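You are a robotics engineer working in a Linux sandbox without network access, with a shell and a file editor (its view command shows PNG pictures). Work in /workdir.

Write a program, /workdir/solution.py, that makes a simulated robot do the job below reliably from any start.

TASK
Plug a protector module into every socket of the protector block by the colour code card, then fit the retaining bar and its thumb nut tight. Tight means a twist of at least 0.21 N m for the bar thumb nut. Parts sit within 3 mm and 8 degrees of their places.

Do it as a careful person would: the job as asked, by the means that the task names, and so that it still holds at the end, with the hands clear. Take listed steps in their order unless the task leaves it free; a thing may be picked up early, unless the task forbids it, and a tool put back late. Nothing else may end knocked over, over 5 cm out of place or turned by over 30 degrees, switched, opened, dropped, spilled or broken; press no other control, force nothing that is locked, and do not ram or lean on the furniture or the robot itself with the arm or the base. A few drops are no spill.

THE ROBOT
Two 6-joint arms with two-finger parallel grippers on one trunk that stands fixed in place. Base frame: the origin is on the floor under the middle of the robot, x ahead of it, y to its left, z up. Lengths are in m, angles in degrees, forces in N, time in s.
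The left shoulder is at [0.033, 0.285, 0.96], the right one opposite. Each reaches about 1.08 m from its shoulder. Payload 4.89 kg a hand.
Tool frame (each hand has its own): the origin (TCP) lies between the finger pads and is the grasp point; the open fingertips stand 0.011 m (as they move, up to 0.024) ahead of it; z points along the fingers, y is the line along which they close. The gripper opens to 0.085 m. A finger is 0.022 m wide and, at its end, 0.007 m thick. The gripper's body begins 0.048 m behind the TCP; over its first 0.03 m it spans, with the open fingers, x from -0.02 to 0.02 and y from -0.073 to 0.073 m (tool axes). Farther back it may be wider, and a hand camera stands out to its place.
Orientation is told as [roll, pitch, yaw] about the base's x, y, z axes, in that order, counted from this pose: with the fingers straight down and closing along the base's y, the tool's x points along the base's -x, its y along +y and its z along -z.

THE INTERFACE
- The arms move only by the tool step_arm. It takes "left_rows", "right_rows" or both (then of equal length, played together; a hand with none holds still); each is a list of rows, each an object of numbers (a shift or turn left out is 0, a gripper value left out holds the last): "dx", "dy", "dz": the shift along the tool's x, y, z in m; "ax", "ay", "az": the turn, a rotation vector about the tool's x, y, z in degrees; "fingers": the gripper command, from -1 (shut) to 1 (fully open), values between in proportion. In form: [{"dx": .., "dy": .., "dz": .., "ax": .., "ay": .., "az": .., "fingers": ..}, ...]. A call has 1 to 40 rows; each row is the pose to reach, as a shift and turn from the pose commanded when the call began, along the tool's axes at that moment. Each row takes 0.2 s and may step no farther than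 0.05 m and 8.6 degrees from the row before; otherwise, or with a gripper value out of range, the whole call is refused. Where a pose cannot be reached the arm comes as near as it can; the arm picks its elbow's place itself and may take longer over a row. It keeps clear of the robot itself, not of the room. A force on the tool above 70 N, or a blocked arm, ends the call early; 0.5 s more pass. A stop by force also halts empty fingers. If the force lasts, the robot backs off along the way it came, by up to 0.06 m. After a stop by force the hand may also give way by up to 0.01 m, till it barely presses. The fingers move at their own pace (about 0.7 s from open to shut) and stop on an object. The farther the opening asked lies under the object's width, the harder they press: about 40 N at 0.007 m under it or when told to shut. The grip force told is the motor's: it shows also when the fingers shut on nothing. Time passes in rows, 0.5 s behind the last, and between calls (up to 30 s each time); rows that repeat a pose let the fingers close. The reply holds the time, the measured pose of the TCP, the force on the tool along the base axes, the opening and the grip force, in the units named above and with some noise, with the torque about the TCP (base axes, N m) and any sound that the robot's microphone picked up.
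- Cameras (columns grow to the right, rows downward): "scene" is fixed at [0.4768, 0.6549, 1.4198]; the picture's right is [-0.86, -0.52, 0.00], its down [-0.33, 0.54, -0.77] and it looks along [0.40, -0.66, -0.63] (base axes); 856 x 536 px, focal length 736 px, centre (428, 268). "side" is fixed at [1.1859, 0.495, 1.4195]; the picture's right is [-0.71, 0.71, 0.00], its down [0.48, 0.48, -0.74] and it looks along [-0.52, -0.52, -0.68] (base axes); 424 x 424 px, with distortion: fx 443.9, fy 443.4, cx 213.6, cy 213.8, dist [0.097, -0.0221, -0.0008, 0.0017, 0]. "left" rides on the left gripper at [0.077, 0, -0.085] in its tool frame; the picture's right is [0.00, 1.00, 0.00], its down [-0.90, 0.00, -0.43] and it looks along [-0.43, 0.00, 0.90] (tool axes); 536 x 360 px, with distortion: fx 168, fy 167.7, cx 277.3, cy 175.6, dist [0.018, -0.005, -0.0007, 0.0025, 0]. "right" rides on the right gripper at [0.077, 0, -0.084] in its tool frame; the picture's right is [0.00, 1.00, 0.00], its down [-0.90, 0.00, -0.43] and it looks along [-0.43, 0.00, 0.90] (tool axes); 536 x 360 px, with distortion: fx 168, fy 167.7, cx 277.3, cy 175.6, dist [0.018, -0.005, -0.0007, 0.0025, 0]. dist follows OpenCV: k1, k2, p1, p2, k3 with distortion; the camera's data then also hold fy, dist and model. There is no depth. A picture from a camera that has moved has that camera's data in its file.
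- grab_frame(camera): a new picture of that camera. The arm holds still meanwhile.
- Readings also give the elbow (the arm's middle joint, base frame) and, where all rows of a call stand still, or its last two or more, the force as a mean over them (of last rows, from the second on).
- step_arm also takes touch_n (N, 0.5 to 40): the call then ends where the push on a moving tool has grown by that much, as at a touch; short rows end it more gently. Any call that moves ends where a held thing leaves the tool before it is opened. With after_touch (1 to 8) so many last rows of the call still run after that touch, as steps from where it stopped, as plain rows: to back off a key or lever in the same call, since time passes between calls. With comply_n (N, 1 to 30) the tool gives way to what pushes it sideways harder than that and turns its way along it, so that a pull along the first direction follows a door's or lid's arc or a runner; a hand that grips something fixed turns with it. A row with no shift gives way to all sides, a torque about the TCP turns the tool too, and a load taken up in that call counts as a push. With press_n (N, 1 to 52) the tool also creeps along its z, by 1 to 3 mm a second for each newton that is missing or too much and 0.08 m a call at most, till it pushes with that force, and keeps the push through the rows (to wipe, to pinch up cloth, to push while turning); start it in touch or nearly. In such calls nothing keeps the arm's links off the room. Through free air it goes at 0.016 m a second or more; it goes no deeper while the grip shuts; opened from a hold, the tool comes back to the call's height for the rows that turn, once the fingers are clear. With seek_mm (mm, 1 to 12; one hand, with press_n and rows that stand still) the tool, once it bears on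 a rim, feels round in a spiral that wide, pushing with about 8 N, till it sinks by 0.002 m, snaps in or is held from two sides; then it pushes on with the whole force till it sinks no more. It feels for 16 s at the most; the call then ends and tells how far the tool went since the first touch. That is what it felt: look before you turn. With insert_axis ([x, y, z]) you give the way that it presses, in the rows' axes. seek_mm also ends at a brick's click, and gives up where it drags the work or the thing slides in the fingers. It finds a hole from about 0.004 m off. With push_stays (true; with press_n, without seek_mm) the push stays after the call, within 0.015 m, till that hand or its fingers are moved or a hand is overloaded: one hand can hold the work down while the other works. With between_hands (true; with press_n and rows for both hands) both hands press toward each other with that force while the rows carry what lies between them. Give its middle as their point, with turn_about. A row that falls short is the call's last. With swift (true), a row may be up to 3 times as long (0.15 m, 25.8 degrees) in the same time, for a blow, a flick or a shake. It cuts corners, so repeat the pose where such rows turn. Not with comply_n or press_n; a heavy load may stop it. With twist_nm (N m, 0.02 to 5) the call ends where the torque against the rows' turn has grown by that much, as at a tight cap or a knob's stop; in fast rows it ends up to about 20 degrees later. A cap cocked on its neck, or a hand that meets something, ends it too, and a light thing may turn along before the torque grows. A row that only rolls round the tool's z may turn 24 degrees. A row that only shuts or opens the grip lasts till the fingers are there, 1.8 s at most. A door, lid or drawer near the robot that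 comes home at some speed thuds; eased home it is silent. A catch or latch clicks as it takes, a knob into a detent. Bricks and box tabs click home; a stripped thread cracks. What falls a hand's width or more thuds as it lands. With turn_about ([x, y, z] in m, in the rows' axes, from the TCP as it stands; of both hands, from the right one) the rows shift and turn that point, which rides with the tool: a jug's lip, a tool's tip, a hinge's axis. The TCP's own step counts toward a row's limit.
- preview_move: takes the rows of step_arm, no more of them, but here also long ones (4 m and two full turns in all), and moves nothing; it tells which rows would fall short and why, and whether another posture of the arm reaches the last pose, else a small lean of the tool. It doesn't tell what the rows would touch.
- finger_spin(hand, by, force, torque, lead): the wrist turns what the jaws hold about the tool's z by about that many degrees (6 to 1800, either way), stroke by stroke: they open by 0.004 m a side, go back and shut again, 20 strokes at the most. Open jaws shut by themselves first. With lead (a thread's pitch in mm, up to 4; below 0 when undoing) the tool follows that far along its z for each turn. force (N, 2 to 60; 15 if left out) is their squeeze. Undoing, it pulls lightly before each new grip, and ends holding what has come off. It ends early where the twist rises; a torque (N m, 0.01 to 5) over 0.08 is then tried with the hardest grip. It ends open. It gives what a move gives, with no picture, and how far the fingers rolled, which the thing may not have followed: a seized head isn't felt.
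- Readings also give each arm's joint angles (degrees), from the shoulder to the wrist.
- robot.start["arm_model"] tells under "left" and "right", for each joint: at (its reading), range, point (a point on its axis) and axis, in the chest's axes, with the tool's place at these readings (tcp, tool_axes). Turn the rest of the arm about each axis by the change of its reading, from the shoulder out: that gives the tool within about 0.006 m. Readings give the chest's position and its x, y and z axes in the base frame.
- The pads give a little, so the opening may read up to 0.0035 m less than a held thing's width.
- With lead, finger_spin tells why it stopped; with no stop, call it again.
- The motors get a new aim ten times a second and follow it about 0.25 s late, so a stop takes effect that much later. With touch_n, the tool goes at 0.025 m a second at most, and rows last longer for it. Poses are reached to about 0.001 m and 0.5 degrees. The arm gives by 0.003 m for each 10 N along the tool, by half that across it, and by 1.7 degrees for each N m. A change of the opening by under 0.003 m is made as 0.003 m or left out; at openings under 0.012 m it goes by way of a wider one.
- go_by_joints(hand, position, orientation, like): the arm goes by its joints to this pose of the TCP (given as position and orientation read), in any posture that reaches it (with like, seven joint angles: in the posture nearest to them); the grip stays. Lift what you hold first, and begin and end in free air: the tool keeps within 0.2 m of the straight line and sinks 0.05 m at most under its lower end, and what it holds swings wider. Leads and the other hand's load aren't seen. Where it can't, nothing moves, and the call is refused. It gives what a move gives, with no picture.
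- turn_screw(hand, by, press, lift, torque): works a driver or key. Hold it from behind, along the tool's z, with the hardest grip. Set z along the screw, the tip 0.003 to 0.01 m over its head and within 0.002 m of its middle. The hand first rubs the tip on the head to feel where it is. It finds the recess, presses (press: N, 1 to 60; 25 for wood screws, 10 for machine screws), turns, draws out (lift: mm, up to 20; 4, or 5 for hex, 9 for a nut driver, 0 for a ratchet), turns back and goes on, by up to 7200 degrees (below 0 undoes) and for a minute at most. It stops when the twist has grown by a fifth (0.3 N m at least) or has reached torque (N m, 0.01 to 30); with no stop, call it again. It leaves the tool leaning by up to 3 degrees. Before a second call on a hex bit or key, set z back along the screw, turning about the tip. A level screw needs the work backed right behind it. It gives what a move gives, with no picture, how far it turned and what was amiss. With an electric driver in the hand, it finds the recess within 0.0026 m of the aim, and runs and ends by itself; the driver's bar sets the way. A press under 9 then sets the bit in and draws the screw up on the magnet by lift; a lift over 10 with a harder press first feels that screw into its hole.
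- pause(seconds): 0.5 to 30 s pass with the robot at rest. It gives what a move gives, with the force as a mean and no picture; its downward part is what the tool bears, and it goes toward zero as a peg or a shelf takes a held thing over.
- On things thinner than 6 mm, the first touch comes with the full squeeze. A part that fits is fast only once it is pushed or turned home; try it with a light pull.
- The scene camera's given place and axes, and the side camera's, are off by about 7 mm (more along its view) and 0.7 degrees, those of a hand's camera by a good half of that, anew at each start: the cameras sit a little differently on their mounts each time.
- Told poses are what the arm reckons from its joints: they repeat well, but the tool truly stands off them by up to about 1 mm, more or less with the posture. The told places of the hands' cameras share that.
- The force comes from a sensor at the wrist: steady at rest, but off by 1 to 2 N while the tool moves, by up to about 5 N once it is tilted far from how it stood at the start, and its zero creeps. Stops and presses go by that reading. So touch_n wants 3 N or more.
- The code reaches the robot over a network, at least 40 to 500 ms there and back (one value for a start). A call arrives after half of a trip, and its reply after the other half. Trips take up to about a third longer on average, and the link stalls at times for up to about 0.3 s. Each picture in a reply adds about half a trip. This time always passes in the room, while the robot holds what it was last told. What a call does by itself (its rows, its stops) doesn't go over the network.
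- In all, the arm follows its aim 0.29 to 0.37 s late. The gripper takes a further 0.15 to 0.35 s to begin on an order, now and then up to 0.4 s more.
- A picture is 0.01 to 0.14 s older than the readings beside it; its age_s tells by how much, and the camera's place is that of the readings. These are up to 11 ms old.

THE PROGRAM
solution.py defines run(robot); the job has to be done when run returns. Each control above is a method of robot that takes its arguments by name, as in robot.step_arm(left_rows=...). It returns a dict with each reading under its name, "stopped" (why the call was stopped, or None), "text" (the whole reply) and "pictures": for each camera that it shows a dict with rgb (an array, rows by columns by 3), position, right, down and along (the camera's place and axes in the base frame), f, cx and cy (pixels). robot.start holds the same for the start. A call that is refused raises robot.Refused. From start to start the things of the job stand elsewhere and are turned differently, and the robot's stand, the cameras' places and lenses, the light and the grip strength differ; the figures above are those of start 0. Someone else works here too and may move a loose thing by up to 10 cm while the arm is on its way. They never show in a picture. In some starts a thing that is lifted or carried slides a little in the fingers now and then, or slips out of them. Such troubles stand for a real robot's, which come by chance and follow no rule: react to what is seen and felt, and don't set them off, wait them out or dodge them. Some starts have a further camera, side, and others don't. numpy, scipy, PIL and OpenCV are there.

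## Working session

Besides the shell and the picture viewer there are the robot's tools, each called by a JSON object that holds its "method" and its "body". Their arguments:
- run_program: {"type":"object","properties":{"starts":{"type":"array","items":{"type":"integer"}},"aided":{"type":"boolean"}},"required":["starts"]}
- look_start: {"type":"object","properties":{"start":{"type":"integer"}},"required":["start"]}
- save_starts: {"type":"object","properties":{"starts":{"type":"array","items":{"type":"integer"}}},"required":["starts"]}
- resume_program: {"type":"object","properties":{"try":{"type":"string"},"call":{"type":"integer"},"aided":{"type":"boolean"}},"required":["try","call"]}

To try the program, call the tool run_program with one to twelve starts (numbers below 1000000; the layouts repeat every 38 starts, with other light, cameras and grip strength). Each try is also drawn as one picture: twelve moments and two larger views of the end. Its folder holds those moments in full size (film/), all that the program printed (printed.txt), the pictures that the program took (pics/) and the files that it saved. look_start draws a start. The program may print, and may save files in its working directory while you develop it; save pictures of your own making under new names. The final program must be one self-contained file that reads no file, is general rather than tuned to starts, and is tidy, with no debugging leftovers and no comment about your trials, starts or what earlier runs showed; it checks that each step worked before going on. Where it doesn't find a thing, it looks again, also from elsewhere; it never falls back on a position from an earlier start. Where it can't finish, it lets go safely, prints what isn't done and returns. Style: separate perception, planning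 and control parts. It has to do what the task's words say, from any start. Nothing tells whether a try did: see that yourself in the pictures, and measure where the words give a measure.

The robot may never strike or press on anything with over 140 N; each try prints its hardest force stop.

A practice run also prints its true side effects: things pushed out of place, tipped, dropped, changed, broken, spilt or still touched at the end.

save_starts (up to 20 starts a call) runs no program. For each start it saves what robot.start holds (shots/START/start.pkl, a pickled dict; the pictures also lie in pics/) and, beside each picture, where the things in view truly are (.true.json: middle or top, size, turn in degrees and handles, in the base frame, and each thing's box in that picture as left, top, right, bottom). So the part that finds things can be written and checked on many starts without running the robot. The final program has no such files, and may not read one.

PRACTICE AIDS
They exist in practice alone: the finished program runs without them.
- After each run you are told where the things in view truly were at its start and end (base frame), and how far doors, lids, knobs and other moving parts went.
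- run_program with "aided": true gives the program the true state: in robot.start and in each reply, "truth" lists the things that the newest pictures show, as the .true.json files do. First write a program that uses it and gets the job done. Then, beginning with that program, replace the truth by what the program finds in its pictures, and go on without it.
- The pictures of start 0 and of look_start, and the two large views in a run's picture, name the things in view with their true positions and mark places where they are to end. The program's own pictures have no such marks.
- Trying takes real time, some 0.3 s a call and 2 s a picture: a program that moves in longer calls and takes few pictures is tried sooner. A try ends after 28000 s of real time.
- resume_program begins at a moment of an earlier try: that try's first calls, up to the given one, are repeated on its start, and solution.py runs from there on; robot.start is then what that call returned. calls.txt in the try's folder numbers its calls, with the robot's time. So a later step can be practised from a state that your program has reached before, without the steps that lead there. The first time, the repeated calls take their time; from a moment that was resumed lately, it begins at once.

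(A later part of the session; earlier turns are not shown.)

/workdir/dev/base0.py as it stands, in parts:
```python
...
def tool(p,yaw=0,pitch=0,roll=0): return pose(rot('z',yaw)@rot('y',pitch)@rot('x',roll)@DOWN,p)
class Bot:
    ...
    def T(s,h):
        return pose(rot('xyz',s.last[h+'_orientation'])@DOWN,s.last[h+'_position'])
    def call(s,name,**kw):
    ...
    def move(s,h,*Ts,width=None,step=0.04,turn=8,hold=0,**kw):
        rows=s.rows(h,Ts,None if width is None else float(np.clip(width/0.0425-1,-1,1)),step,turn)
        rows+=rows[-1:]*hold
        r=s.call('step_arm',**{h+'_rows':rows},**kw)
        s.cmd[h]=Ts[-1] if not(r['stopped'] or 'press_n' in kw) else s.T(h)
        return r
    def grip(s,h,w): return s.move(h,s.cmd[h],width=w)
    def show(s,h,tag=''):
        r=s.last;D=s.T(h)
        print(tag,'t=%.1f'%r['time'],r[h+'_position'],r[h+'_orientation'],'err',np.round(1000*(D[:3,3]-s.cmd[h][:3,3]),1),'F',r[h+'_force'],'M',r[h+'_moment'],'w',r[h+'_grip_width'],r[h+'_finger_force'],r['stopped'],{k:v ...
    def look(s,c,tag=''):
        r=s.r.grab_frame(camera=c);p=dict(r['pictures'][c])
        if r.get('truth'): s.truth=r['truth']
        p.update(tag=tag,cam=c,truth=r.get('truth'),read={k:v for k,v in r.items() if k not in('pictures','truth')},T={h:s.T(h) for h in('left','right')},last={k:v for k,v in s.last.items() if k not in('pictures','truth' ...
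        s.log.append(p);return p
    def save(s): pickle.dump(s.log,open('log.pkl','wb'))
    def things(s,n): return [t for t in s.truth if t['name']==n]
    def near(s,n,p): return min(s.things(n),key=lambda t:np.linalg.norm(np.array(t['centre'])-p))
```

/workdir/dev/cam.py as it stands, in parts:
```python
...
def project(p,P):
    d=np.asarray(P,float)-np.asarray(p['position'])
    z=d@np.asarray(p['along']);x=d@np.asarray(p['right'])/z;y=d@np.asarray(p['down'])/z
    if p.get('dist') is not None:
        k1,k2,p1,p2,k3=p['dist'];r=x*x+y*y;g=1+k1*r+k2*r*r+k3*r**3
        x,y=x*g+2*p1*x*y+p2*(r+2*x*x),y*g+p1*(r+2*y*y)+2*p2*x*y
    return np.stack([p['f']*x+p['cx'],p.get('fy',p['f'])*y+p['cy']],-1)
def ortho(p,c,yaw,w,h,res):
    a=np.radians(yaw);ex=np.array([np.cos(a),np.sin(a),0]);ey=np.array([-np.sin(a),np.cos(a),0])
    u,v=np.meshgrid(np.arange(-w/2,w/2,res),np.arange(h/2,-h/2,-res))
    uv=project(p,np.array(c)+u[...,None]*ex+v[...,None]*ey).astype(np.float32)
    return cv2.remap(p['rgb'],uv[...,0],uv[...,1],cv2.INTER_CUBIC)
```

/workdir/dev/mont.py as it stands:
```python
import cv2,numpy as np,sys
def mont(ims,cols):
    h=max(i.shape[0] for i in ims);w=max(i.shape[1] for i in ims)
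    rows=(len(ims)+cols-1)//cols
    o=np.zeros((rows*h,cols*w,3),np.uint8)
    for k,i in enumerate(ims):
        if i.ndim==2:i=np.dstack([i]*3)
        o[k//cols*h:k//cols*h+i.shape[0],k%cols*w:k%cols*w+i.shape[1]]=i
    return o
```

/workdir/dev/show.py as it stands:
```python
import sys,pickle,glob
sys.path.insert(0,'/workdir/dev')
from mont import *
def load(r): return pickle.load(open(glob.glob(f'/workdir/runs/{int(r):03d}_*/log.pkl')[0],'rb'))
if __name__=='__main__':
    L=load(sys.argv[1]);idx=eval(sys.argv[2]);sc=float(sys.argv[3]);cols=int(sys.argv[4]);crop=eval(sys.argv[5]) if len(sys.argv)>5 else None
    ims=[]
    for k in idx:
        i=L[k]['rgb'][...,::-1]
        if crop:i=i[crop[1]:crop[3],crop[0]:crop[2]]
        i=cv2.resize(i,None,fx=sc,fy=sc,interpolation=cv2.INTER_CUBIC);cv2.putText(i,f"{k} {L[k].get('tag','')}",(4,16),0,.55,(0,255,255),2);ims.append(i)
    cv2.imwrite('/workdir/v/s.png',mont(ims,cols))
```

View /workdir/v/s1.png

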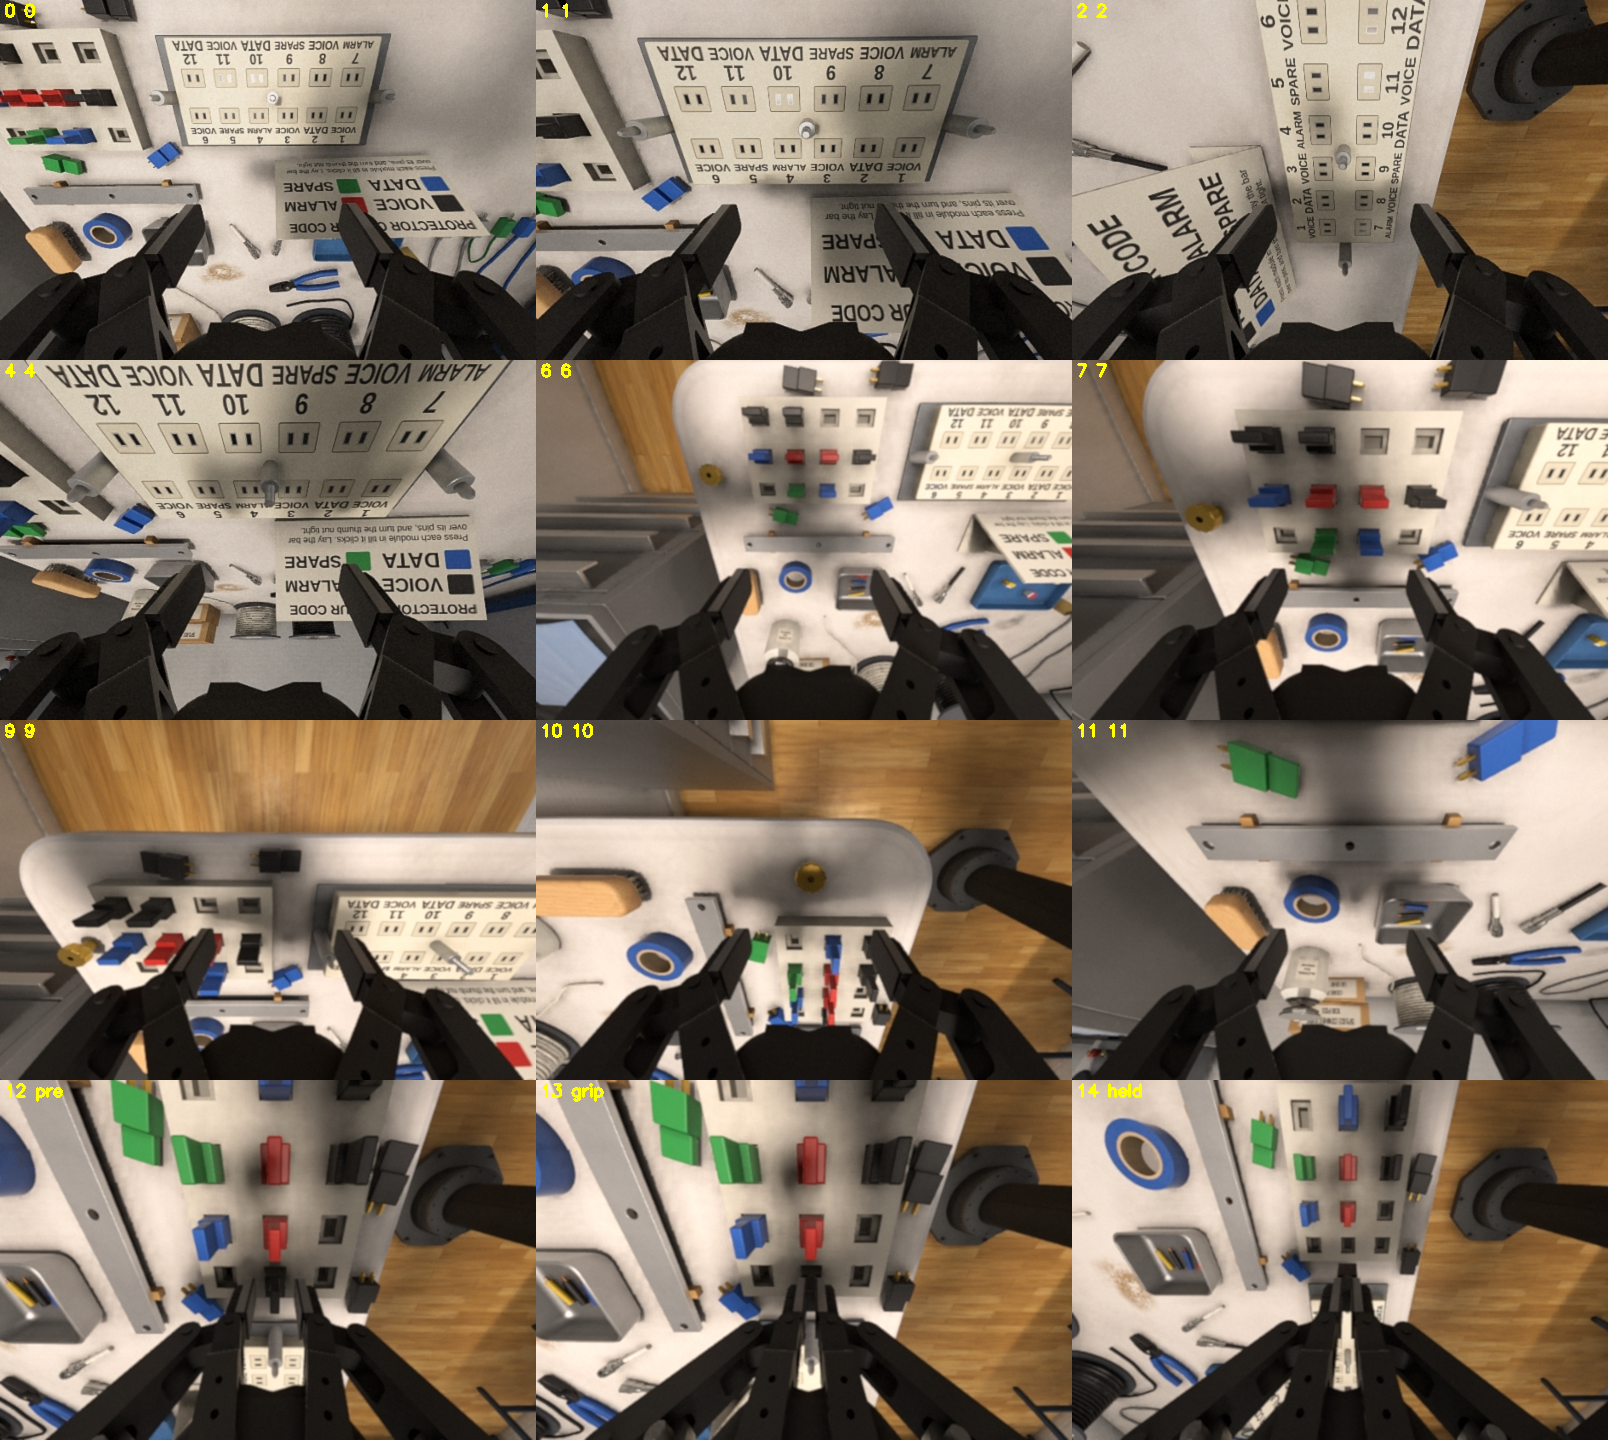

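View /workdir/v/s.png

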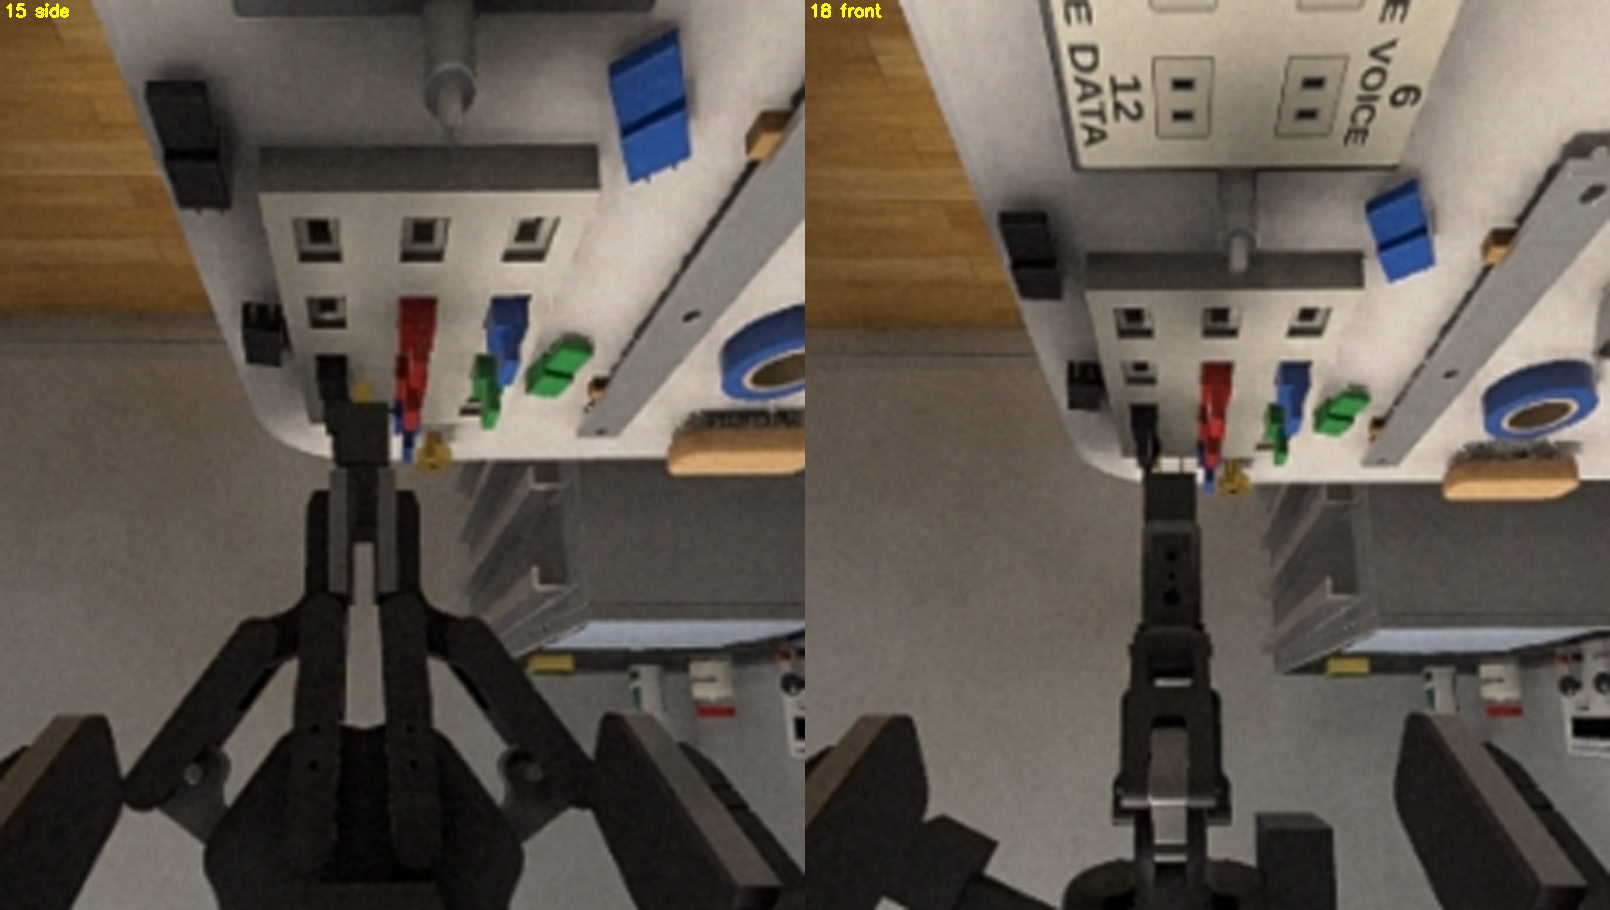

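```bash
cd /workdir; cat > dev/g1.py <<'E'
from show import *;from cam import *
from scipy.optimize import least_squares
from scipy.spatial.transform import Rotation as Rot
L=load(4)
def corr(p,m):
    q=dict(p);R=np.stack([p['right'],p['down'],p['along']],1)
    q['position']=p['position']+R@m[:3];R=R@Rot.from_rotvec(m[3:6]).as_matrix();q['right'],q['down'],q['along']=R.T;return q
if __name__=='__main__':
  res=0.0002
  x=np.r_[np.zeros(6),0.783,0.155,0.765,0,0.034,0.019]
  def sock(x):
    a=x[9];return np.array([[x[6]+np.cos(a)*r*x[11]-np.sin(a)*c*x[10],x[7]+np.sin(a)*r*x[11]+np.cos(a)*c*x[10],x[8]] for r in(1,-1) for c in np.arange(2.5,-3,-1)])
  t=np.zeros((121,141),np.float32);cv2.rectangle(t,(70-55,60-45),(70+55,60+45),-1,2)
  for s in(-1,1):cv2.rectangle(t,(70+s*22-5,60-15),(70+s*22+5,60+15),-.7,-1)
  bp=lambda g:cv2.GaussianBlur(g,(0,0),2)-cv2.GaussianBlur(g,(0,0),8)
  t=bp(t)
  for it in range(3):
    obs=[]
    for k in range(6):
        for j,P in enumerate(sock(x)):
            q=corr(L[k],x);g=bp(ortho(q,P,-90,0.044,0.04,res).astype(np.float32).mean(2))
            m=cv2.matchTemplate(g,t,cv2.TM_CCOEFF_NORMED);_,v,_,(a,b)=cv2.minMaxLoc(m)
            if v>.65: obs.append((k,j,project(q,P+[0.02-(b+60)*res,0.022-(a+70)*res,0])))
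    f=lambda x:np.concatenate([project(corr(L[k],x),sock(x)[j])-uv for k,j,uv in obs])
    r=least_squares(f,x,loss='soft_l1',x_scale=1e-3);x=r.x;print(len(obs),r.fun.std(),np.round(x*1000,2))
  for k in range(6):print(k,np.mean([e for e,o in zip(r.fun.reshape(-1,2),obs) if o[0]==k],0),np.std([e for e,o in zip(r.fun.reshape(-1,2),obs) if o[0]==k],0))
  np.save('/tmp/x.npy',x)
  i=ortho(corr(L[1],x),x[6:9],-90,0.28,0.13,res)[...,::-1].copy()
  for u in range(0,1400,50):cv2.line(i,(u,0),(u,10),(0,0,255));cv2.putText(i,str(u//5-140),(u-10,22),0,.35,(0,0,255))
  cv2.imwrite('/workdir/v/s.png',i)
E
cd dev; python3 g1.py; python3 -c "
from PIL import ImageFont,features;import PIL;print(PIL.__version__,features.check('freetype2'),ImageFont.load_default(20))"
```

```text
2 1.9568058092553162e-07 [ 3.0400e+00  3.2700e+00  1.2600e+00 -7.1000e-01  6.5000e-01  2.0000e-01
  7.7951e+02  1.5211e+02  7.6474e+02 -6.0000e-02  3.5550e+01  1.9200e+01]
6 0.007383110189830857 [  10.11    9.37   15.69   77.61 -315.05  731.04  766.57  174.89  666.54
 -796.27   50.19   28.58]
12.3.0 True <PIL.ImageFont.FreeTypeFont object at 0x7f0c95725940>Traceback (most recent call last):
  File "/workdir/dev/g1.py", line 25, in <module>
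    r=least_squares(f,x,loss='soft_l1',x_scale=1e-3);x=r.x;print(len(obs),r.fun.std(),np.round(x*1000,2))
    return func(*args, **kwargs)
    vector_fun = VectorFunction(
        fun_wrapped,
    ...<6 lines>...
        workers=workers
    )
    self._update_fun()
    ~~~~~~~~~~~~~~~~^^
    self.f = self.fun_wrapped(xp_copy(self.x))
             ~~~~~~~~~~~~~~~~^^^^^^^^^^^^^^^^^
    return np.atleast_1d(self.fun(x))
                         ~~~~~~~~^^^
    return self.f(x, *self.args, **self.kwargs)
           ~~~~~~^^^^^^^^^^^^^^^^^^^^^^^^^^^^^^
  File "/workdir/dev/g1.py", line 24, in <lambda>
    f=lambda x:np.concatenate([project(corr(L[k],x),sock(x)[j])-uv for k,j,uv in obs])
               ~~~~~~~~~~~~~~^^^^^^^^^^^^^^^^^^^^^^^^^^^^^^^^^^^^^^^^^^^^^^^^^^^^^^^^^
ValueError: need at least one array to concatenate
```

View /workdir/v/s.png

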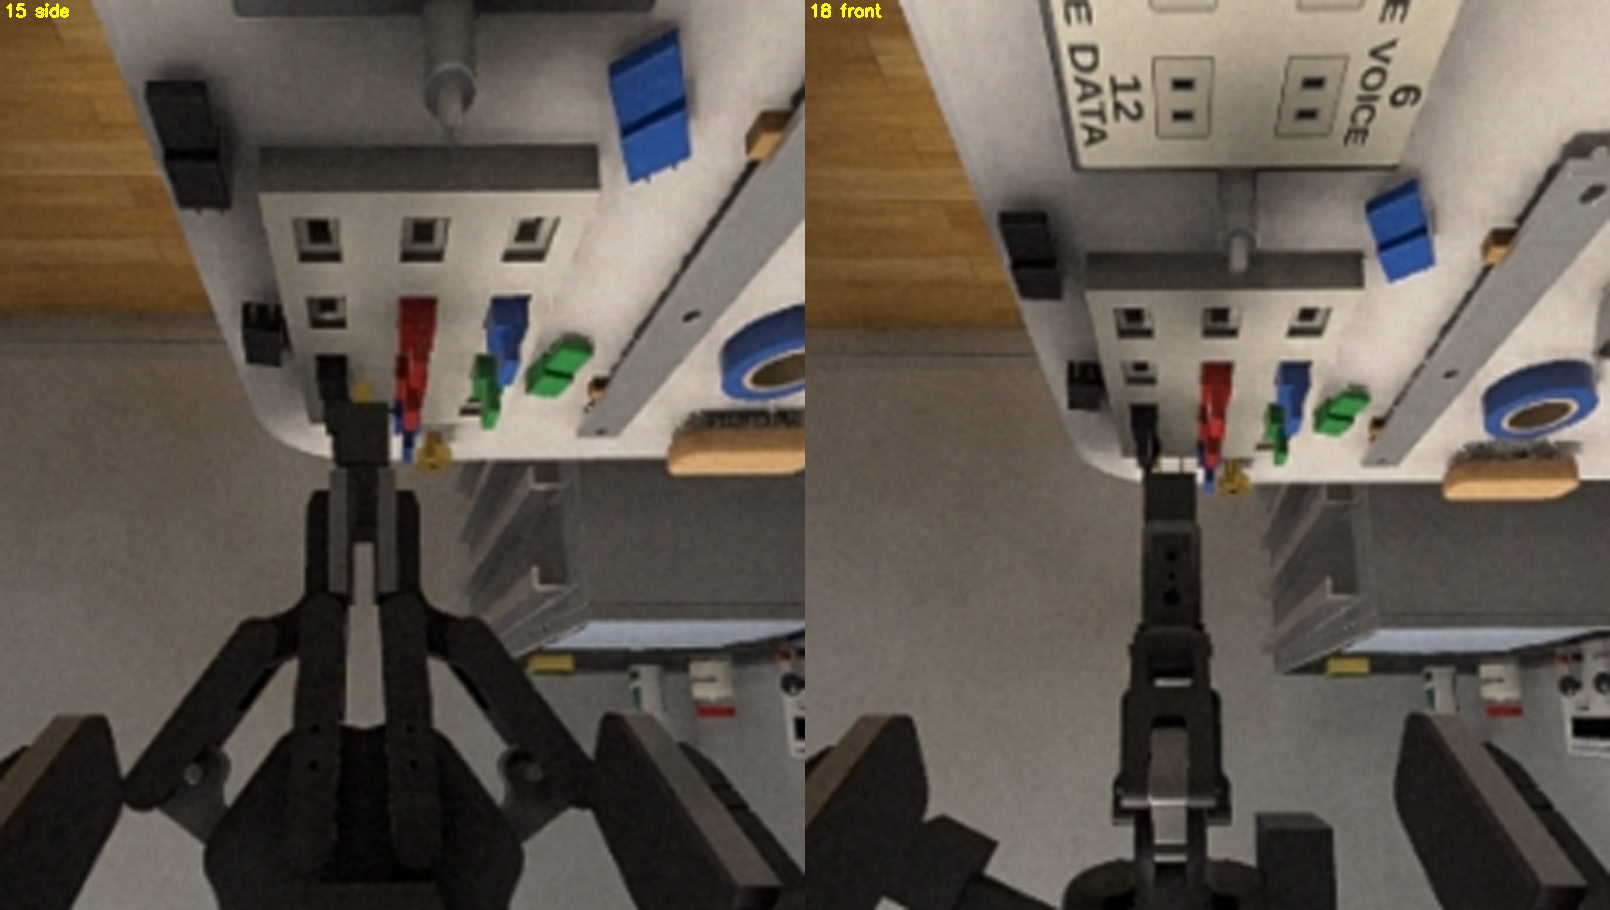

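```bash
cd /workdir/dev; python3 -c "
from show import *;from cam import *
L=load(4)
i=ortho(L[1],[0.783,0.155,0.765],-90,0.26,0.12,0.0002)[...,::-1].copy()
for u in range(0,1300,50):cv2.line(i,(u,0),(u,10),(0,0,255));cv2.putText(i,str(u//5-130),(u-10,22),0,.35,(0,0,255))
cv2.imwrite('/workdir/v/s.png',i)"
```

```text
(no output)
```

View /workdir/v/s.png

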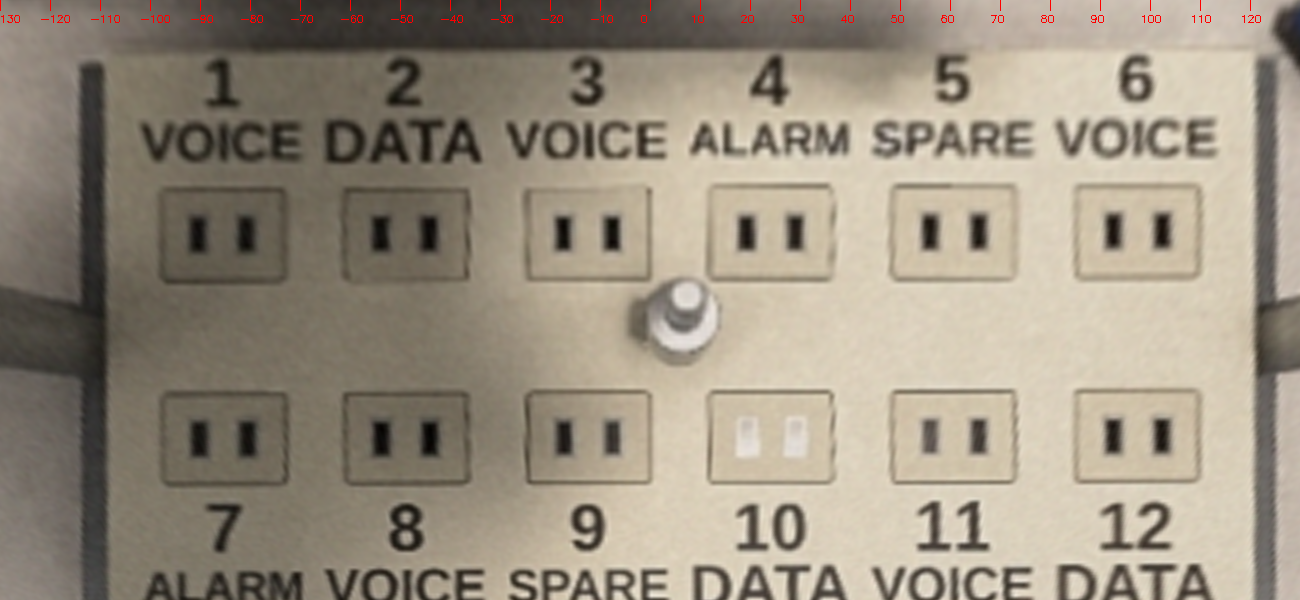

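```bash
cd /workdir/dev; sed -i 's/0.783,0.155,0.765,0,0.034,0.019/0.780,0.152,0.772,0,0.034,0.019/; s/(70-55,60-45),(70+55,60+45),-1,2/(70-58,60-43),(70+58,60+43),-.5,2/; s/60-15),(70+s\*22+5,60+15),-.7/60-17),(70+s*22+5,60+17),-1/; s/-90,0.044,0.04,res/-90,0.052,0.048,res/; s/0.02-(b+60)\*res,0.022-/0.024-(b+60)*res,0.026-/; s/v>.65/v>.55+.1*(it>0)/' g1.py; python3 g1.py
```

```text
65 0.12926904834821532 [  3.54   4.2   13.03   4.34   5.91   1.86 783.23 154.   764.8    3.46
  34.15  19.06]
63 0.12330156548123168 [  3.65   4.07  13.29   4.34   4.62   2.88 783.22 153.99 764.55   2.47
  34.14  19.05]
63 0.1235131154177908 [  3.63   3.96  13.37   3.85   4.85   2.48 783.22 153.97 764.56   2.71
  34.12  19.04]
0 [0.12767071 0.04039984] [0.07391973 0.12878878]
1 [-0.02260701 -0.03528216] [0.10084677 0.10197815]
2 [0.12531282 0.00042469] [0.09331156 0.09345392]
3 [ 0.02309062 -0.04505249] [0.11750345 0.16379932]
4 [-0.04268601  0.05026944] [0.14434188 0.08044882]
5 [-0.10037647  0.0013034 ] [0.07136562 0.04279334]
```

View /workdir/v/s.png

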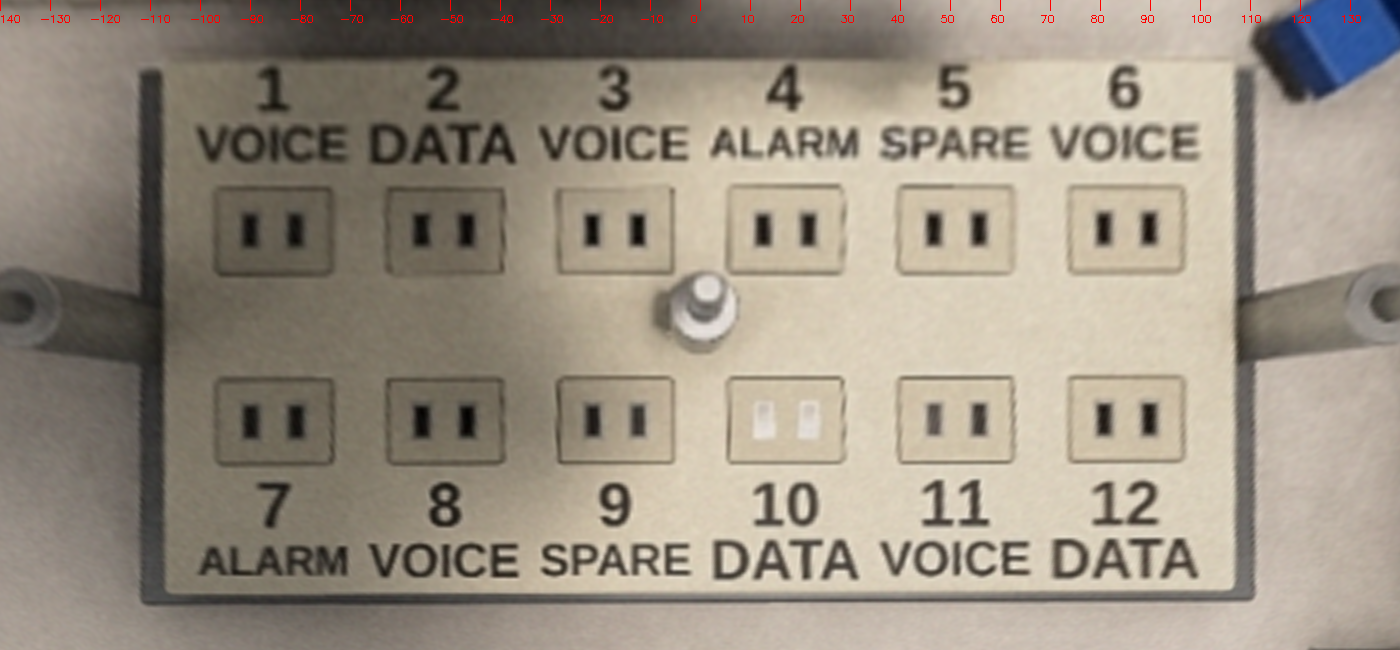

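```bash
cd /workdir; sed -i "s/if not k.startswith(('left_','right_','chest'))/if not k.startswith(('left_','right_','chest','left joints','right joints'))/" dev/base0.py
cat > dev/e2.py <<'E'
def run(robot):
    import sys
    sys.stdout=open('out.txt','w',buffering=1)
    b=Bot(robot);h='right'
    def mod():
        m=b.near('protector module',b.T(h)[:3,3]-[0,0,0.03]);return m['centre'],m['yaw'],m['tilt'],m['foot_top_z']
    try:
        B=np.array(b.things('protector block')[0]['centre'])
        ups=[np.array(t['centre']) for t in b.things('protector module') if t['tilt']==0]
        b.move('left',tool([0.55,0.42,1.0]))
        def pick(c):
            b.move(h,tool([c[0],c[1],0.86],90),width=0.025)
            b.move(h,tool([c[0],c[1],0.800],90),step=0.02);b.grip(h,0);b.show(h,'grip')
            b.move(h,tool([c[0],c[1],0.87],90));print(mod())
        pick(ups[0])
        S=B+[-0.019,-0.085,0]
        for dx,dy,a in [(6,0,0),(4,0,0),(3,0,0),(2,0,0),(0,5,0),(0,3,0),(0,2,0),(0,0,12),(0,0,6),(1,0,0),(0,1,0),(0,0,0)]:
            p=[S[0]+dx/1000,S[1]+dy/1000]
            b.move(h,tool(p+[0.826],90+a))
            b.move(h,tool(p+[0.800],90+a),touch_n=4,step=0.002);b.show(h,(dx,dy,a));print('   ',mod())
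            b.move(h,tool(p+[0.826],90+a))
        b.look(h,'above')
        for z in np.arange(0.821,0.802,-0.001):
            b.move(h,tool(p+[z],90),hold=2);b.show(h,round(z,3));print('   ',mod())
            if b.last['right_force'][2]>32:break
        b.look(h,'in');b.move(h,b.T(h));b.grip(h,0.022);b.move(h,tool(p+[0.86],90));print(b.near('protector module',S));b.look(h,'after')
        for k,(dx,dy,a) in enumerate([(2,0,0),(0,2,0),(3,3,4)]):
            pick(ups[k+1]);S=B+[-0.019,-0.051+0.034*k,0];p=[S[0]+dx/1000,S[1]+dy/1000]
            b.move(h,tool(p+[0.87],90+a),tool(p+[0.822],90+a))
            r=b.move(h,b.cmd[h],press_n=25,seek_mm=4,hold=3);b.show(h,'seek');print('   ',mod())
            b.grip(h,0.022);b.show(h,'open');b.move(h,tool(p+[0.86],90));b.show(h,'up');print(b.near('protector module',S))
        print(r['text'])
        b.look(h,'after');b.look('scene')
    finally: b.save()
E
cat dev/base0.py dev/e2.py > solution.py
```

```text
(no output)
```

{"method": "run_program", "body": {"starts": [1], "aided": true}}

```text
start 1: the program ran to its end; ended at 145 s after 92 calls; force stops 0; side effects: none; picture: runs/005_start1/film.png
truly, at the start (base frame, m): protector block middle [0.783, 0.055, 0.77], turned -90.0 degrees; retaining bar middle [0.919, -0.203, 0.753], turned -87.0 degrees; protector module middle [0.721, -0.102, 0.748], turned -67.0 degrees; protector module middle [0.783, -0.263, 0.768], turned -90.0 degrees; protector module middle [0.683, -0.162, 0.748], turned 145.0 degrees; protector module middle [0.783, -0.179, 0.768], turned -90.0 degrees; protector module middle [0.825, -0.221, 0.768], turned -90.0 degrees; protector module middle [0.741, -0.221, 0.768], turned -90.0 degrees; protector module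 middle [0.783, -0.221, 0.768], turned -90.0 degrees; protector module middle [0.685, -0.279, 0.748], turned 10.0 degrees; protector module middle [0.862, -0.269, 0.748], turned -175.0 degrees; protector module middle [0.825, -0.137, 0.768], turned -90.0 degrees; protector module middle [0.783, -0.137, 0.768], turned -90.0 degrees; protector module middle [0.865, -0.169, 0.748], turned 167.0 degrees; bar thumb nut middle [0.839, -0.348, 0.752], turned -124.0 degrees; module holder middle [0.783, -0.2, 0.75], turned -90.0 degrees
truly, at the end (base frame, m): protector block middle [0.783, 0.055, 0.77], turned -90.0 degrees; retaining bar middle [0.919, -0.203, 0.753], turned -87.0 degrees; protector module middle [0.721, -0.102, 0.748], turned -67.0 degrees; protector module middle [0.764, -0.03, 0.779], turned -90.0 degrees; protector module middle [0.683, -0.162, 0.748], turned 145.0 degrees; protector module middle [0.764, 0.004, 0.779], turned -90.0 degrees; protector module middle [0.764, 0.038, 0.779], turned -90.0 degrees; protector module middle [0.765, 0.073, 0.784], turned -88.0 degrees; protector module middle [0.782, -0.221, 0.768], turned -90.0 degrees; protector module middle [0.685, -0.279, 0.748], turned 10.0 degrees; protector module middle [0.862, -0.269, 0.748], turned -175.0 degrees; protector module middle [0.824, -0.137, 0.768], turned -90.0 degrees; protector module middle [0.782, -0.137, 0.768], turned -90.0 degrees; protector module middle [0.865, -0.169, 0.748], turned 167.0 degrees; bar thumb nut middle [0.839, -0.348, 0.752], turned -124.0 degrees; colour code card middle [0.906, 0.065, 0.79], turned -90.0 degrees
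```

```bash
cd /workdir; d=$(ls -d runs/* | tail -1); cat $d/out.txt | grep -v "^left_\|^chest" | sed 's/ M \[[^]]*\]//'
```

```text
grip t=8.4 [0.7829, -0.2633, 0.7997] [0.2, 0.1, 90.0] err [-0.1 -0.3 -0.3] F [0.2, 0.3, -0.2] w 0.0068 30.5 None {}
([0.782, -0.263, 0.839], -90.0, 0, [0.816, 0.863])
(6, 0, 0) t=14.3 [0.7691, -0.0311, 0.8185] [0.2, 0.1, 90.0] err [0. 0. 0.] F [0.6, -0.2, 0.6] w 0.0068 30.7 stopped in row 7 (right hand): the force on the tool changed by as much as was asked; the commanded pose now lies on the row's line, as far along as the tool got {'stopped in row 7 (right hand)': "the force on the tool changed by as much as was asked; the commanded pose now lies on the row's line, as far along as the tool got"}
    ([0.768, -0.031, 0.788], -90.0, 1, [0.764, 0.811])
(4, 0, 0) t=18.9 [0.7686, -0.0291, 0.8185] [-0.3, -0.1, 90.0] err [0. 0. 0.] F [0.2, 0.0, 0.0] w 0.0068 30.6 stopped in row 6 (right hand): the force on the tool changed by as much as was asked; the commanded pose now lies on the row's line, as far along as the tool got {'stopped in row 6 (right hand)': "the force on the tool changed by as much as was asked; the commanded pose now lies on the row's line, as far along as the tool got"}
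    ([0.768, -0.029, 0.788], -90.0, 1, [0.764, 0.811])
(3, 0, 0) t=22.6 [0.7668, -0.0299, 0.8185] [0.2, 0.1, 90.0] err [0. 0. 0.] F [-0.1, -0.4, 1.1] w 0.0068 30.4 stopped in row 7 (right hand): the force on the tool changed by as much as was asked; the commanded pose now lies on the row's line, as far along as the tool got {'stopped in row 7 (right hand)': "the force on the tool changed by as much as was asked; the commanded pose now lies on the row's line, as far along as the tool got"}
    ([0.766, -0.03, 0.788], -90.0, 1, [0.764, 0.811])
(2, 0, 0) t=26.4 [0.7665, -0.0298, 0.8182] [0.2, 0.1, 90.0] err [0. 0. 0.] F [-1.2, -0.6, 0.3] w 0.0068 30.8 stopped in row 6 (right hand): the force on the tool changed by as much as was asked; the commanded pose now lies on the row's line, as far along as the tool got {'stopped in row 6 (right hand)': "the force on the tool changed by as much as was asked; the commanded pose now lies on the row's line, as far along as the tool got"}
    ([0.766, -0.03, 0.787], -90.0, 1, [0.764, 0.811])
(0, 5, 0) t=30.1 [0.7639, -0.0253, 0.8187] [-0.3, -0.1, 90.0] err [0. 0. 0.] F [-0.2, -0.6, 0.6] w 0.0068 30.6 stopped in row 6 (right hand): the force on the tool changed by as much as was asked; the commanded pose now lies on the row's line, as far along as the tool got {'stopped in row 6 (right hand)': "the force on the tool changed by as much as was asked; the commanded pose now lies on the row's line, as far along as the tool got"}
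    ([0.764, -0.025, 0.788], -90.0, 0, [0.764, 0.811])
(0, 3, 0) t=33.7 [0.7632, -0.0264, 0.8185] [0.2, 0.0, 90.0] err [0. 0. 0.] F [0.4, -0.1, 1.4] w 0.0068 30.5 stopped in row 6 (right hand): the force on the tool changed by as much as was asked; the commanded pose now lies on the row's line, as far along as the tool got {'stopped in row 6 (right hand)': "the force on the tool changed by as much as was asked; the commanded pose now lies on the row's line, as far along as the tool got"}
    ([0.763, -0.027, 0.788], -90.0, 1, [0.764, 0.811])
(0, 2, 0) t=37.5 [0.7645, -0.0281, 0.8186] [-0.3, -0.1, 90.0] err [0. 0. 0.] F [-0.2, -0.6, 0.6] w 0.0068 30.6 stopped in row 6 (right hand): the force on the tool changed by as much as was asked; the commanded pose now lies on the row's line, as far along as the tool got {'stopped in row 6 (right hand)': "the force on the tool changed by as much as was asked; the commanded pose now lies on the row's line, as far along as the tool got"}
    ([0.764, -0.028, 0.788], -90.0, 0, [0.764, 0.811])
(0, 0, 12) t=41.6 [0.7643, -0.03, 0.8187] [0.2, 0.0, 102.0] err [0. 0. 0.] F [0.3, 0.0, 1.1] w 0.0068 30.7 stopped in row 7 (right hand): the force on the tool changed by as much as was asked; the commanded pose now lies on the row's line, as far along as the tool got {'stopped in row 7 (right hand)': "the force on the tool changed by as much as was asked; the commanded pose now lies on the row's line, as far along as the tool got"}
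    ([0.764, -0.03, 0.788], -78.0, 0, [0.764, 0.811])
(0, 0, 6) t=45.3 [0.7637, -0.0302, 0.818] [0.1, 0.0, 96.3] err [0. 0. 0.] F [0.0, 0.5, 0.7] w 0.0068 30.8 stopped in row 6 (right hand): the force on the tool changed by as much as was asked; the commanded pose now lies on the row's line, as far along as the tool got {'stopped in row 6 (right hand)': "the force on the tool changed by as much as was asked; the commanded pose now lies on the row's line, as far along as the tool got"}
    ([0.763, -0.03, 0.787], -84.0, 0, [0.764, 0.811])
(1, 0, 0) t=49.3 [0.765, -0.03, 0.8174] [0.0, 0.0, 89.8] err [0. 0. 0.] F [1.0, -0.4, 1.4] w 0.0068 30.5 stopped in row 8 (right hand): the force on the tool changed by as much as was asked; the commanded pose now lies on the row's line, as far along as the tool got {'stopped in row 8 (right hand)': "the force on the tool changed by as much as was asked; the commanded pose now lies on the row's line, as far along as the tool got"}
    ([0.764, -0.03, 0.786], -90.0, 0, [0.763, 0.81])
(0, 1, 0) t=53.3 [0.7644, -0.0299, 0.8178] [0.0, 0.1, 89.8] err [0. 0. 0.] F [-0.4, -0.4, 0.2] w 0.0068 30.3 stopped in row 7 (right hand): the force on the tool changed by as much as was asked; the commanded pose now lies on the row's line, as far along as the tool got {'stopped in row 7 (right hand)': "the force on the tool changed by as much as was asked; the commanded pose now lies on the row's line, as far along as the tool got"}
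    ([0.764, -0.03, 0.787], -90.0, 0, [0.763, 0.81])
(0, 0, 0) t=57.3 [0.7644, -0.0295, 0.8171] [-0.1, 0.0, 90.3] err [0. 0. 0.] F [-0.1, -0.2, 1.7] w 0.0068 31.0 stopped in row 7 (right hand): the force on the tool changed by as much as was asked; the commanded pose now lies on the row's line, as far along as the tool got {'stopped in row 7 (right hand)': "the force on the tool changed by as much as was asked; the commanded pose now lies on the row's line, as far along as the tool got"}
    ([0.764, -0.03, 0.786], -90.0, 1, [0.762, 0.81])
0.821 t=59.7 [0.7628, -0.0294, 0.8212] [0.0, 0.0, 89.8] err [-1.2  0.6  0.2] F [-1.0, 0.2, -0.4] w 0.0068 30.8 None {}
    ([0.762, -0.03, 0.79], -90.0, 1, [0.767, 0.814])
0.82 t=61.1 [0.7632, -0.0296, 0.8202] [0.0, 0.0, 89.8] err [-0.8  0.4  0.2] F [-0.4, 0.0, 0.3] w 0.0068 31.2 None {}
    ([0.762, -0.03, 0.789], -90.0, 1, [0.766, 0.813])
0.819 t=62.4 [0.7629, -0.0293, 0.8191] [0.0, 0.0, 89.8] err [-1.1  0.7  0.1] F [-0.5, -0.2, 0.0] w 0.0068 30.5 None {}
    ([0.762, -0.03, 0.788], -90.0, 1, [0.764, 0.812])
0.818 t=63.7 [0.7632, -0.0293, 0.8183] [-0.1, 0.0, 89.8] err [-0.8  0.7  0.3] F [-0.2, -0.1, 0.6] w 0.0068 30.6 None {}
    ([0.763, -0.03, 0.787], -90.0, 1, [0.764, 0.811])
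0.817 t=65.0 [0.7632, -0.0294, 0.818] [-0.1, 0.0, 89.8] err [-0.8  0.6  1. ] F [-0.7, 0.0, 2.6] w 0.0068 31.0 None {}
    ([0.763, -0.03, 0.787], -90.0, 1, [0.763, 0.811])
0.816 t=66.3 [0.7633, -0.0295, 0.8177] [-0.1, 0.0, 89.8] err [-0.7  0.5  1.7] F [-0.3, -0.8, 4.0] w 0.0068 30.6 None {}
    ([0.763, -0.03, 0.787], -90.0, 1, [0.763, 0.811])
0.815 t=67.6 [0.7637, -0.0293, 0.8169] [-0.2, 0.0, 89.8] err [-0.3  0.7  1.9] F [0.7, -0.7, 4.4] w 0.0068 30.8 None {}
    ([0.763, -0.03, 0.786], -90.0, 1, [0.762, 0.81])
0.814 t=68.9 [0.7636, -0.0294, 0.8168] [-0.3, -0.1, 89.8] err [-0.4  0.6  2.8] F [1.9, 0.1, 5.5] w 0.0068 30.9 None {}
    ([0.763, -0.03, 0.786], -90.0, 1, [0.762, 0.81])
0.813 t=70.2 [0.7641, -0.0296, 0.816] [-0.2, 0.0, 89.8] err [0.1 0.4 3. ] F [-0.1, -1.0, 7.2] w 0.0068 30.6 None {}
    ([0.764, -0.03, 0.785], -90.0, 1, [0.762, 0.809])
0.812 t=71.5 [0.764, -0.0296, 0.8159] [-0.3, -0.1, 89.8] err [0.  0.4 3.9] F [1.3, -0.1, 7.9] w 0.0068 30.5 None {}
    ([0.763, -0.03, 0.785], -90.0, 1, [0.761, 0.809])
0.811 t=72.8 [0.764, -0.0297, 0.8158] [-0.4, -0.1, 89.8] err [0.  0.3 4.8] F [1.4, -0.3, 9.7] w 0.0068 31.1 None {}
    ([0.764, -0.03, 0.785], -90.0, 1, [0.761, 0.809])
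0.81 t=74.3 [0.7639, -0.0295, 0.8148] [-0.4, -0.1, 89.8] err [-0.1  0.5  4.8] F [1.6, 0.4, 9.2] w 0.0068 30.6 None {}
    ([0.764, -0.03, 0.784], -90.0, 1, [0.76, 0.808])
0.809 t=75.6 [0.7639, -0.0295, 0.8145] [-0.4, -0.1, 89.8] err [-0.1  0.5  5.5] F [1.3, 0.1, 10.7] w 0.0068 30.6 None {}
    ([0.764, -0.03, 0.783], -90.0, 1, [0.76, 0.807])
0.808 t=76.9 [0.7639, -0.0295, 0.8144] [-0.4, -0.1, 89.8] err [-0.1  0.5  6.4] F [1.1, -0.3, 11.4] w 0.0068 30.4 None {}
    ([0.764, -0.03, 0.783], -90.0, 1, [0.76, 0.807])
0.807 t=78.2 [0.7641, -0.0294, 0.814] [-0.4, -0.1, 89.8] err [0.1 0.6 7. ] F [0.6, -0.1, 12.8] w 0.0068 30.7 None {}
    ([0.764, -0.03, 0.783], -90.0, 1, [0.759, 0.807])
0.806 t=79.5 [0.7641, -0.0294, 0.8136] [-0.4, -0.1, 89.8] err [0.1 0.6 7.6] F [0.2, -0.5, 14.4] w 0.0068 31.1 None {}
    ([0.764, -0.03, 0.783], -90.0, 1, [0.759, 0.806])
0.805 t=80.9 [0.7639, -0.0294, 0.8134] [-0.4, -0.1, 89.8] err [-0.1  0.6  8.4] F [0.1, -0.7, 15.0] w 0.0068 30.7 None {}
    ([0.764, -0.03, 0.782], -90.0, 1, [0.759, 0.806])
0.804 t=82.2 [0.764, -0.0298, 0.8096] [-0.3, -0.1, 89.8] err [0.  0.2 5.6] F [0.6, -0.2, 9.4] w 0.0068 30.9 None {'heard': 'snap'}
    ([0.764, -0.03, 0.779], -90.0, 1, [0.755, 0.802])
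0.803 t=83.5 [0.764, -0.0297, 0.8096] [-0.3, -0.1, 89.8] err [0.  0.3 6.6] F [0.8, -2.2, 11.1] w 0.0068 30.2 None {}
    ([0.764, -0.03, 0.779], -90.0, 1, [0.755, 0.802])
{'name': 'protector module', 'centre': [0.764, -0.03, 0.779], 'size': [0.02, 0.016, 0.047], 'yaw': -90.0, 'tilt': 1, 'foot_top_z': [0.755, 0.802]}
grip t=91.7 [0.7819, -0.1785, 0.8] [-0.1, 0.0, 89.8] err [-1.1  0.5  0. ] F [-0.7, -0.1, 0.1] w 0.0068 30.8 None {}
([0.781, -0.179, 0.838], -90.0, 1, [0.814, 0.861])
seek t=103.1 [0.7644, 0.0044, 0.8099] [-0.2, -0.2, 89.8] err [0. 0. 0.] F [-0.6, -0.4, 1.6] w 0.0068 30.4 stopped in row 4 (right hand): it sank and bears again, or is held from two sides; the commanded pose is now the measured one {'the right tool went since the first touch': [-0.0007, -0.0002, -0.0075], 'heard': 'snap', 'stopped in row 4 (right hand)': 'it sank and bears again, or is held from two sides; the commanded pose is now the measured one'}
    ([0.764, 0.004, 0.779], -90.0, 0, [0.755, 0.802])
open t=104.4 [0.7644, 0.0044, 0.8099] [-0.2, -0.2, 89.8] err [0. 0. 0.] F [0.1, -1.0, 0.3] w 0.0221 0.0 None {}
up t=105.5 [0.7664, 0.0039, 0.8597] [-0.2, -0.2, 89.8] err [ 0.4 -0.1 -0.3] F [-0.3, -0.2, -0.4] w 0.0221 0.1 None {}
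{'name': 'protector module', 'centre': [0.764, 0.004, 0.779], 'size': [0.02, 0.016, 0.047], 'yaw': -90.0, 'tilt': 0, 'foot_top_z': [0.755, 0.802]}
grip t=110.0 [0.8255, -0.2215, 0.7993] [-0.2, -0.2, 89.8] err [ 0.5 -0.5 -0.7] F [-0.7, -0.4, 0.9] w 0.0068 31.1 None {}
([0.825, -0.221, 0.838], -90.0, 0, [0.814, 0.861])
seek t=118.2 [0.7645, 0.0391, 0.8094] [-0.5, 0.2, 89.8] err [0. 0. 0.] F [-1.8, 0.1, 3.4] w 0.0068 30.7 stopped in row 4 (right hand): it sank and bears again, or is held from two sides; the commanded pose is now the measured one {'the right tool went since the first touch': [0.0001, 0.0001, -0.0065], 'heard': 'snap', 'stopped in row 4 (right hand)': 'it sank and bears again, or is held from two sides; the commanded pose is now the measured one'}
    ([0.764, 0.038, 0.779], -90.0, 2, [0.755, 0.803])
open t=119.5 [0.7648, 0.0392, 0.8094] [-0.6, 0.2, 89.8] err [0.3 0.1 0. ] F [-1.6, -0.5, 1.4] w 0.0221 0.0 None {}
up t=120.6 [0.7641, 0.0399, 0.8594] [-0.2, 0.4, 89.8] err [ 0.1 -0.1 -0.6] F [-0.3, -0.4, -0.7] w 0.0221 0.0 None {}
{'name': 'protector module', 'centre': [0.764, 0.038, 0.779], 'size': [0.02, 0.016, 0.047], 'yaw': -90.0, 'tilt': 1, 'foot_top_z': [0.755, 0.803]}
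grip t=125.4 [0.7413, -0.2207, 0.8001] [-0.2, 0.2, 89.9] err [0.3 0.3 0.1] F [0.2, 0.4, 0.9] w 0.0071 30.7 None {}
([0.741, -0.221, 0.839], -90.0, 0, [0.815, 0.862])
seek t=142.3 [0.7657, 0.0763, 0.8147] [1.3, 4.2, 92.4] err [0. 0. 0.] F [0.1, -0.5, 0.0] w 0.0068 30.4 stopped in row 4 (right hand): it sank and bears again, or is held from two sides; the commanded pose is now the measured one {'the right tool went since the first touch': [-0.0019, 0.0011, -0.0045], 'stopped in row 4 (right hand)': 'it sank and bears again, or is held from two sides; the commanded pose is now the measured one'}
    ([0.765, 0.073, 0.783], -88.0, 4, [0.759, 0.808])
open t=143.6 [0.7664, 0.0767, 0.8154] [1.3, 4.2, 92.5] err [0.7 0.4 0.7] F [0.2, 0.1, 0.5] w 0.0221 0.0 None {}
up t=144.7 [0.7677, 0.0752, 0.86] [-0.1, 0.0, 90.2] err [0.7 0.2 0. ] F [-0.1, -0.3, -0.8] w 0.0221 0.0 None {}
{'name': 'protector module', 'centre': [0.765, 0.073, 0.784], 'size': [0.02, 0.016, 0.047], 'yaw': -88.0, 'tilt': 4, 'foot_top_z': [0.759, 0.808]}
time: 142.3
right_position: [0.7657, 0.0763, 0.8147]
right_orientation: [1.3, 4.2, 92.4]
right_force: [0.1, -0.5, 0.0]
right_mean force: [0.29, 0.0, 9.66]
right_moment: [0.05, -0.03, -0.12]
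right_grip_width: 0.0068
right_finger_force: 30.4
right_joint angles: [27.1, 64.4, 0.0, 37.7, 99.2, 93.3, -65.2]
right_elbow: [0.3982, -0.239, 1.1429]
right joints allow a turn about the tool's z of: [240.0, -110.0]
the right tool went since the first touch: [-0.0019, 0.0011, -0.0045]
stopped in row 4 (right hand): it sank and bears again, or is held from two sides; the commanded pose is now the measured one
```

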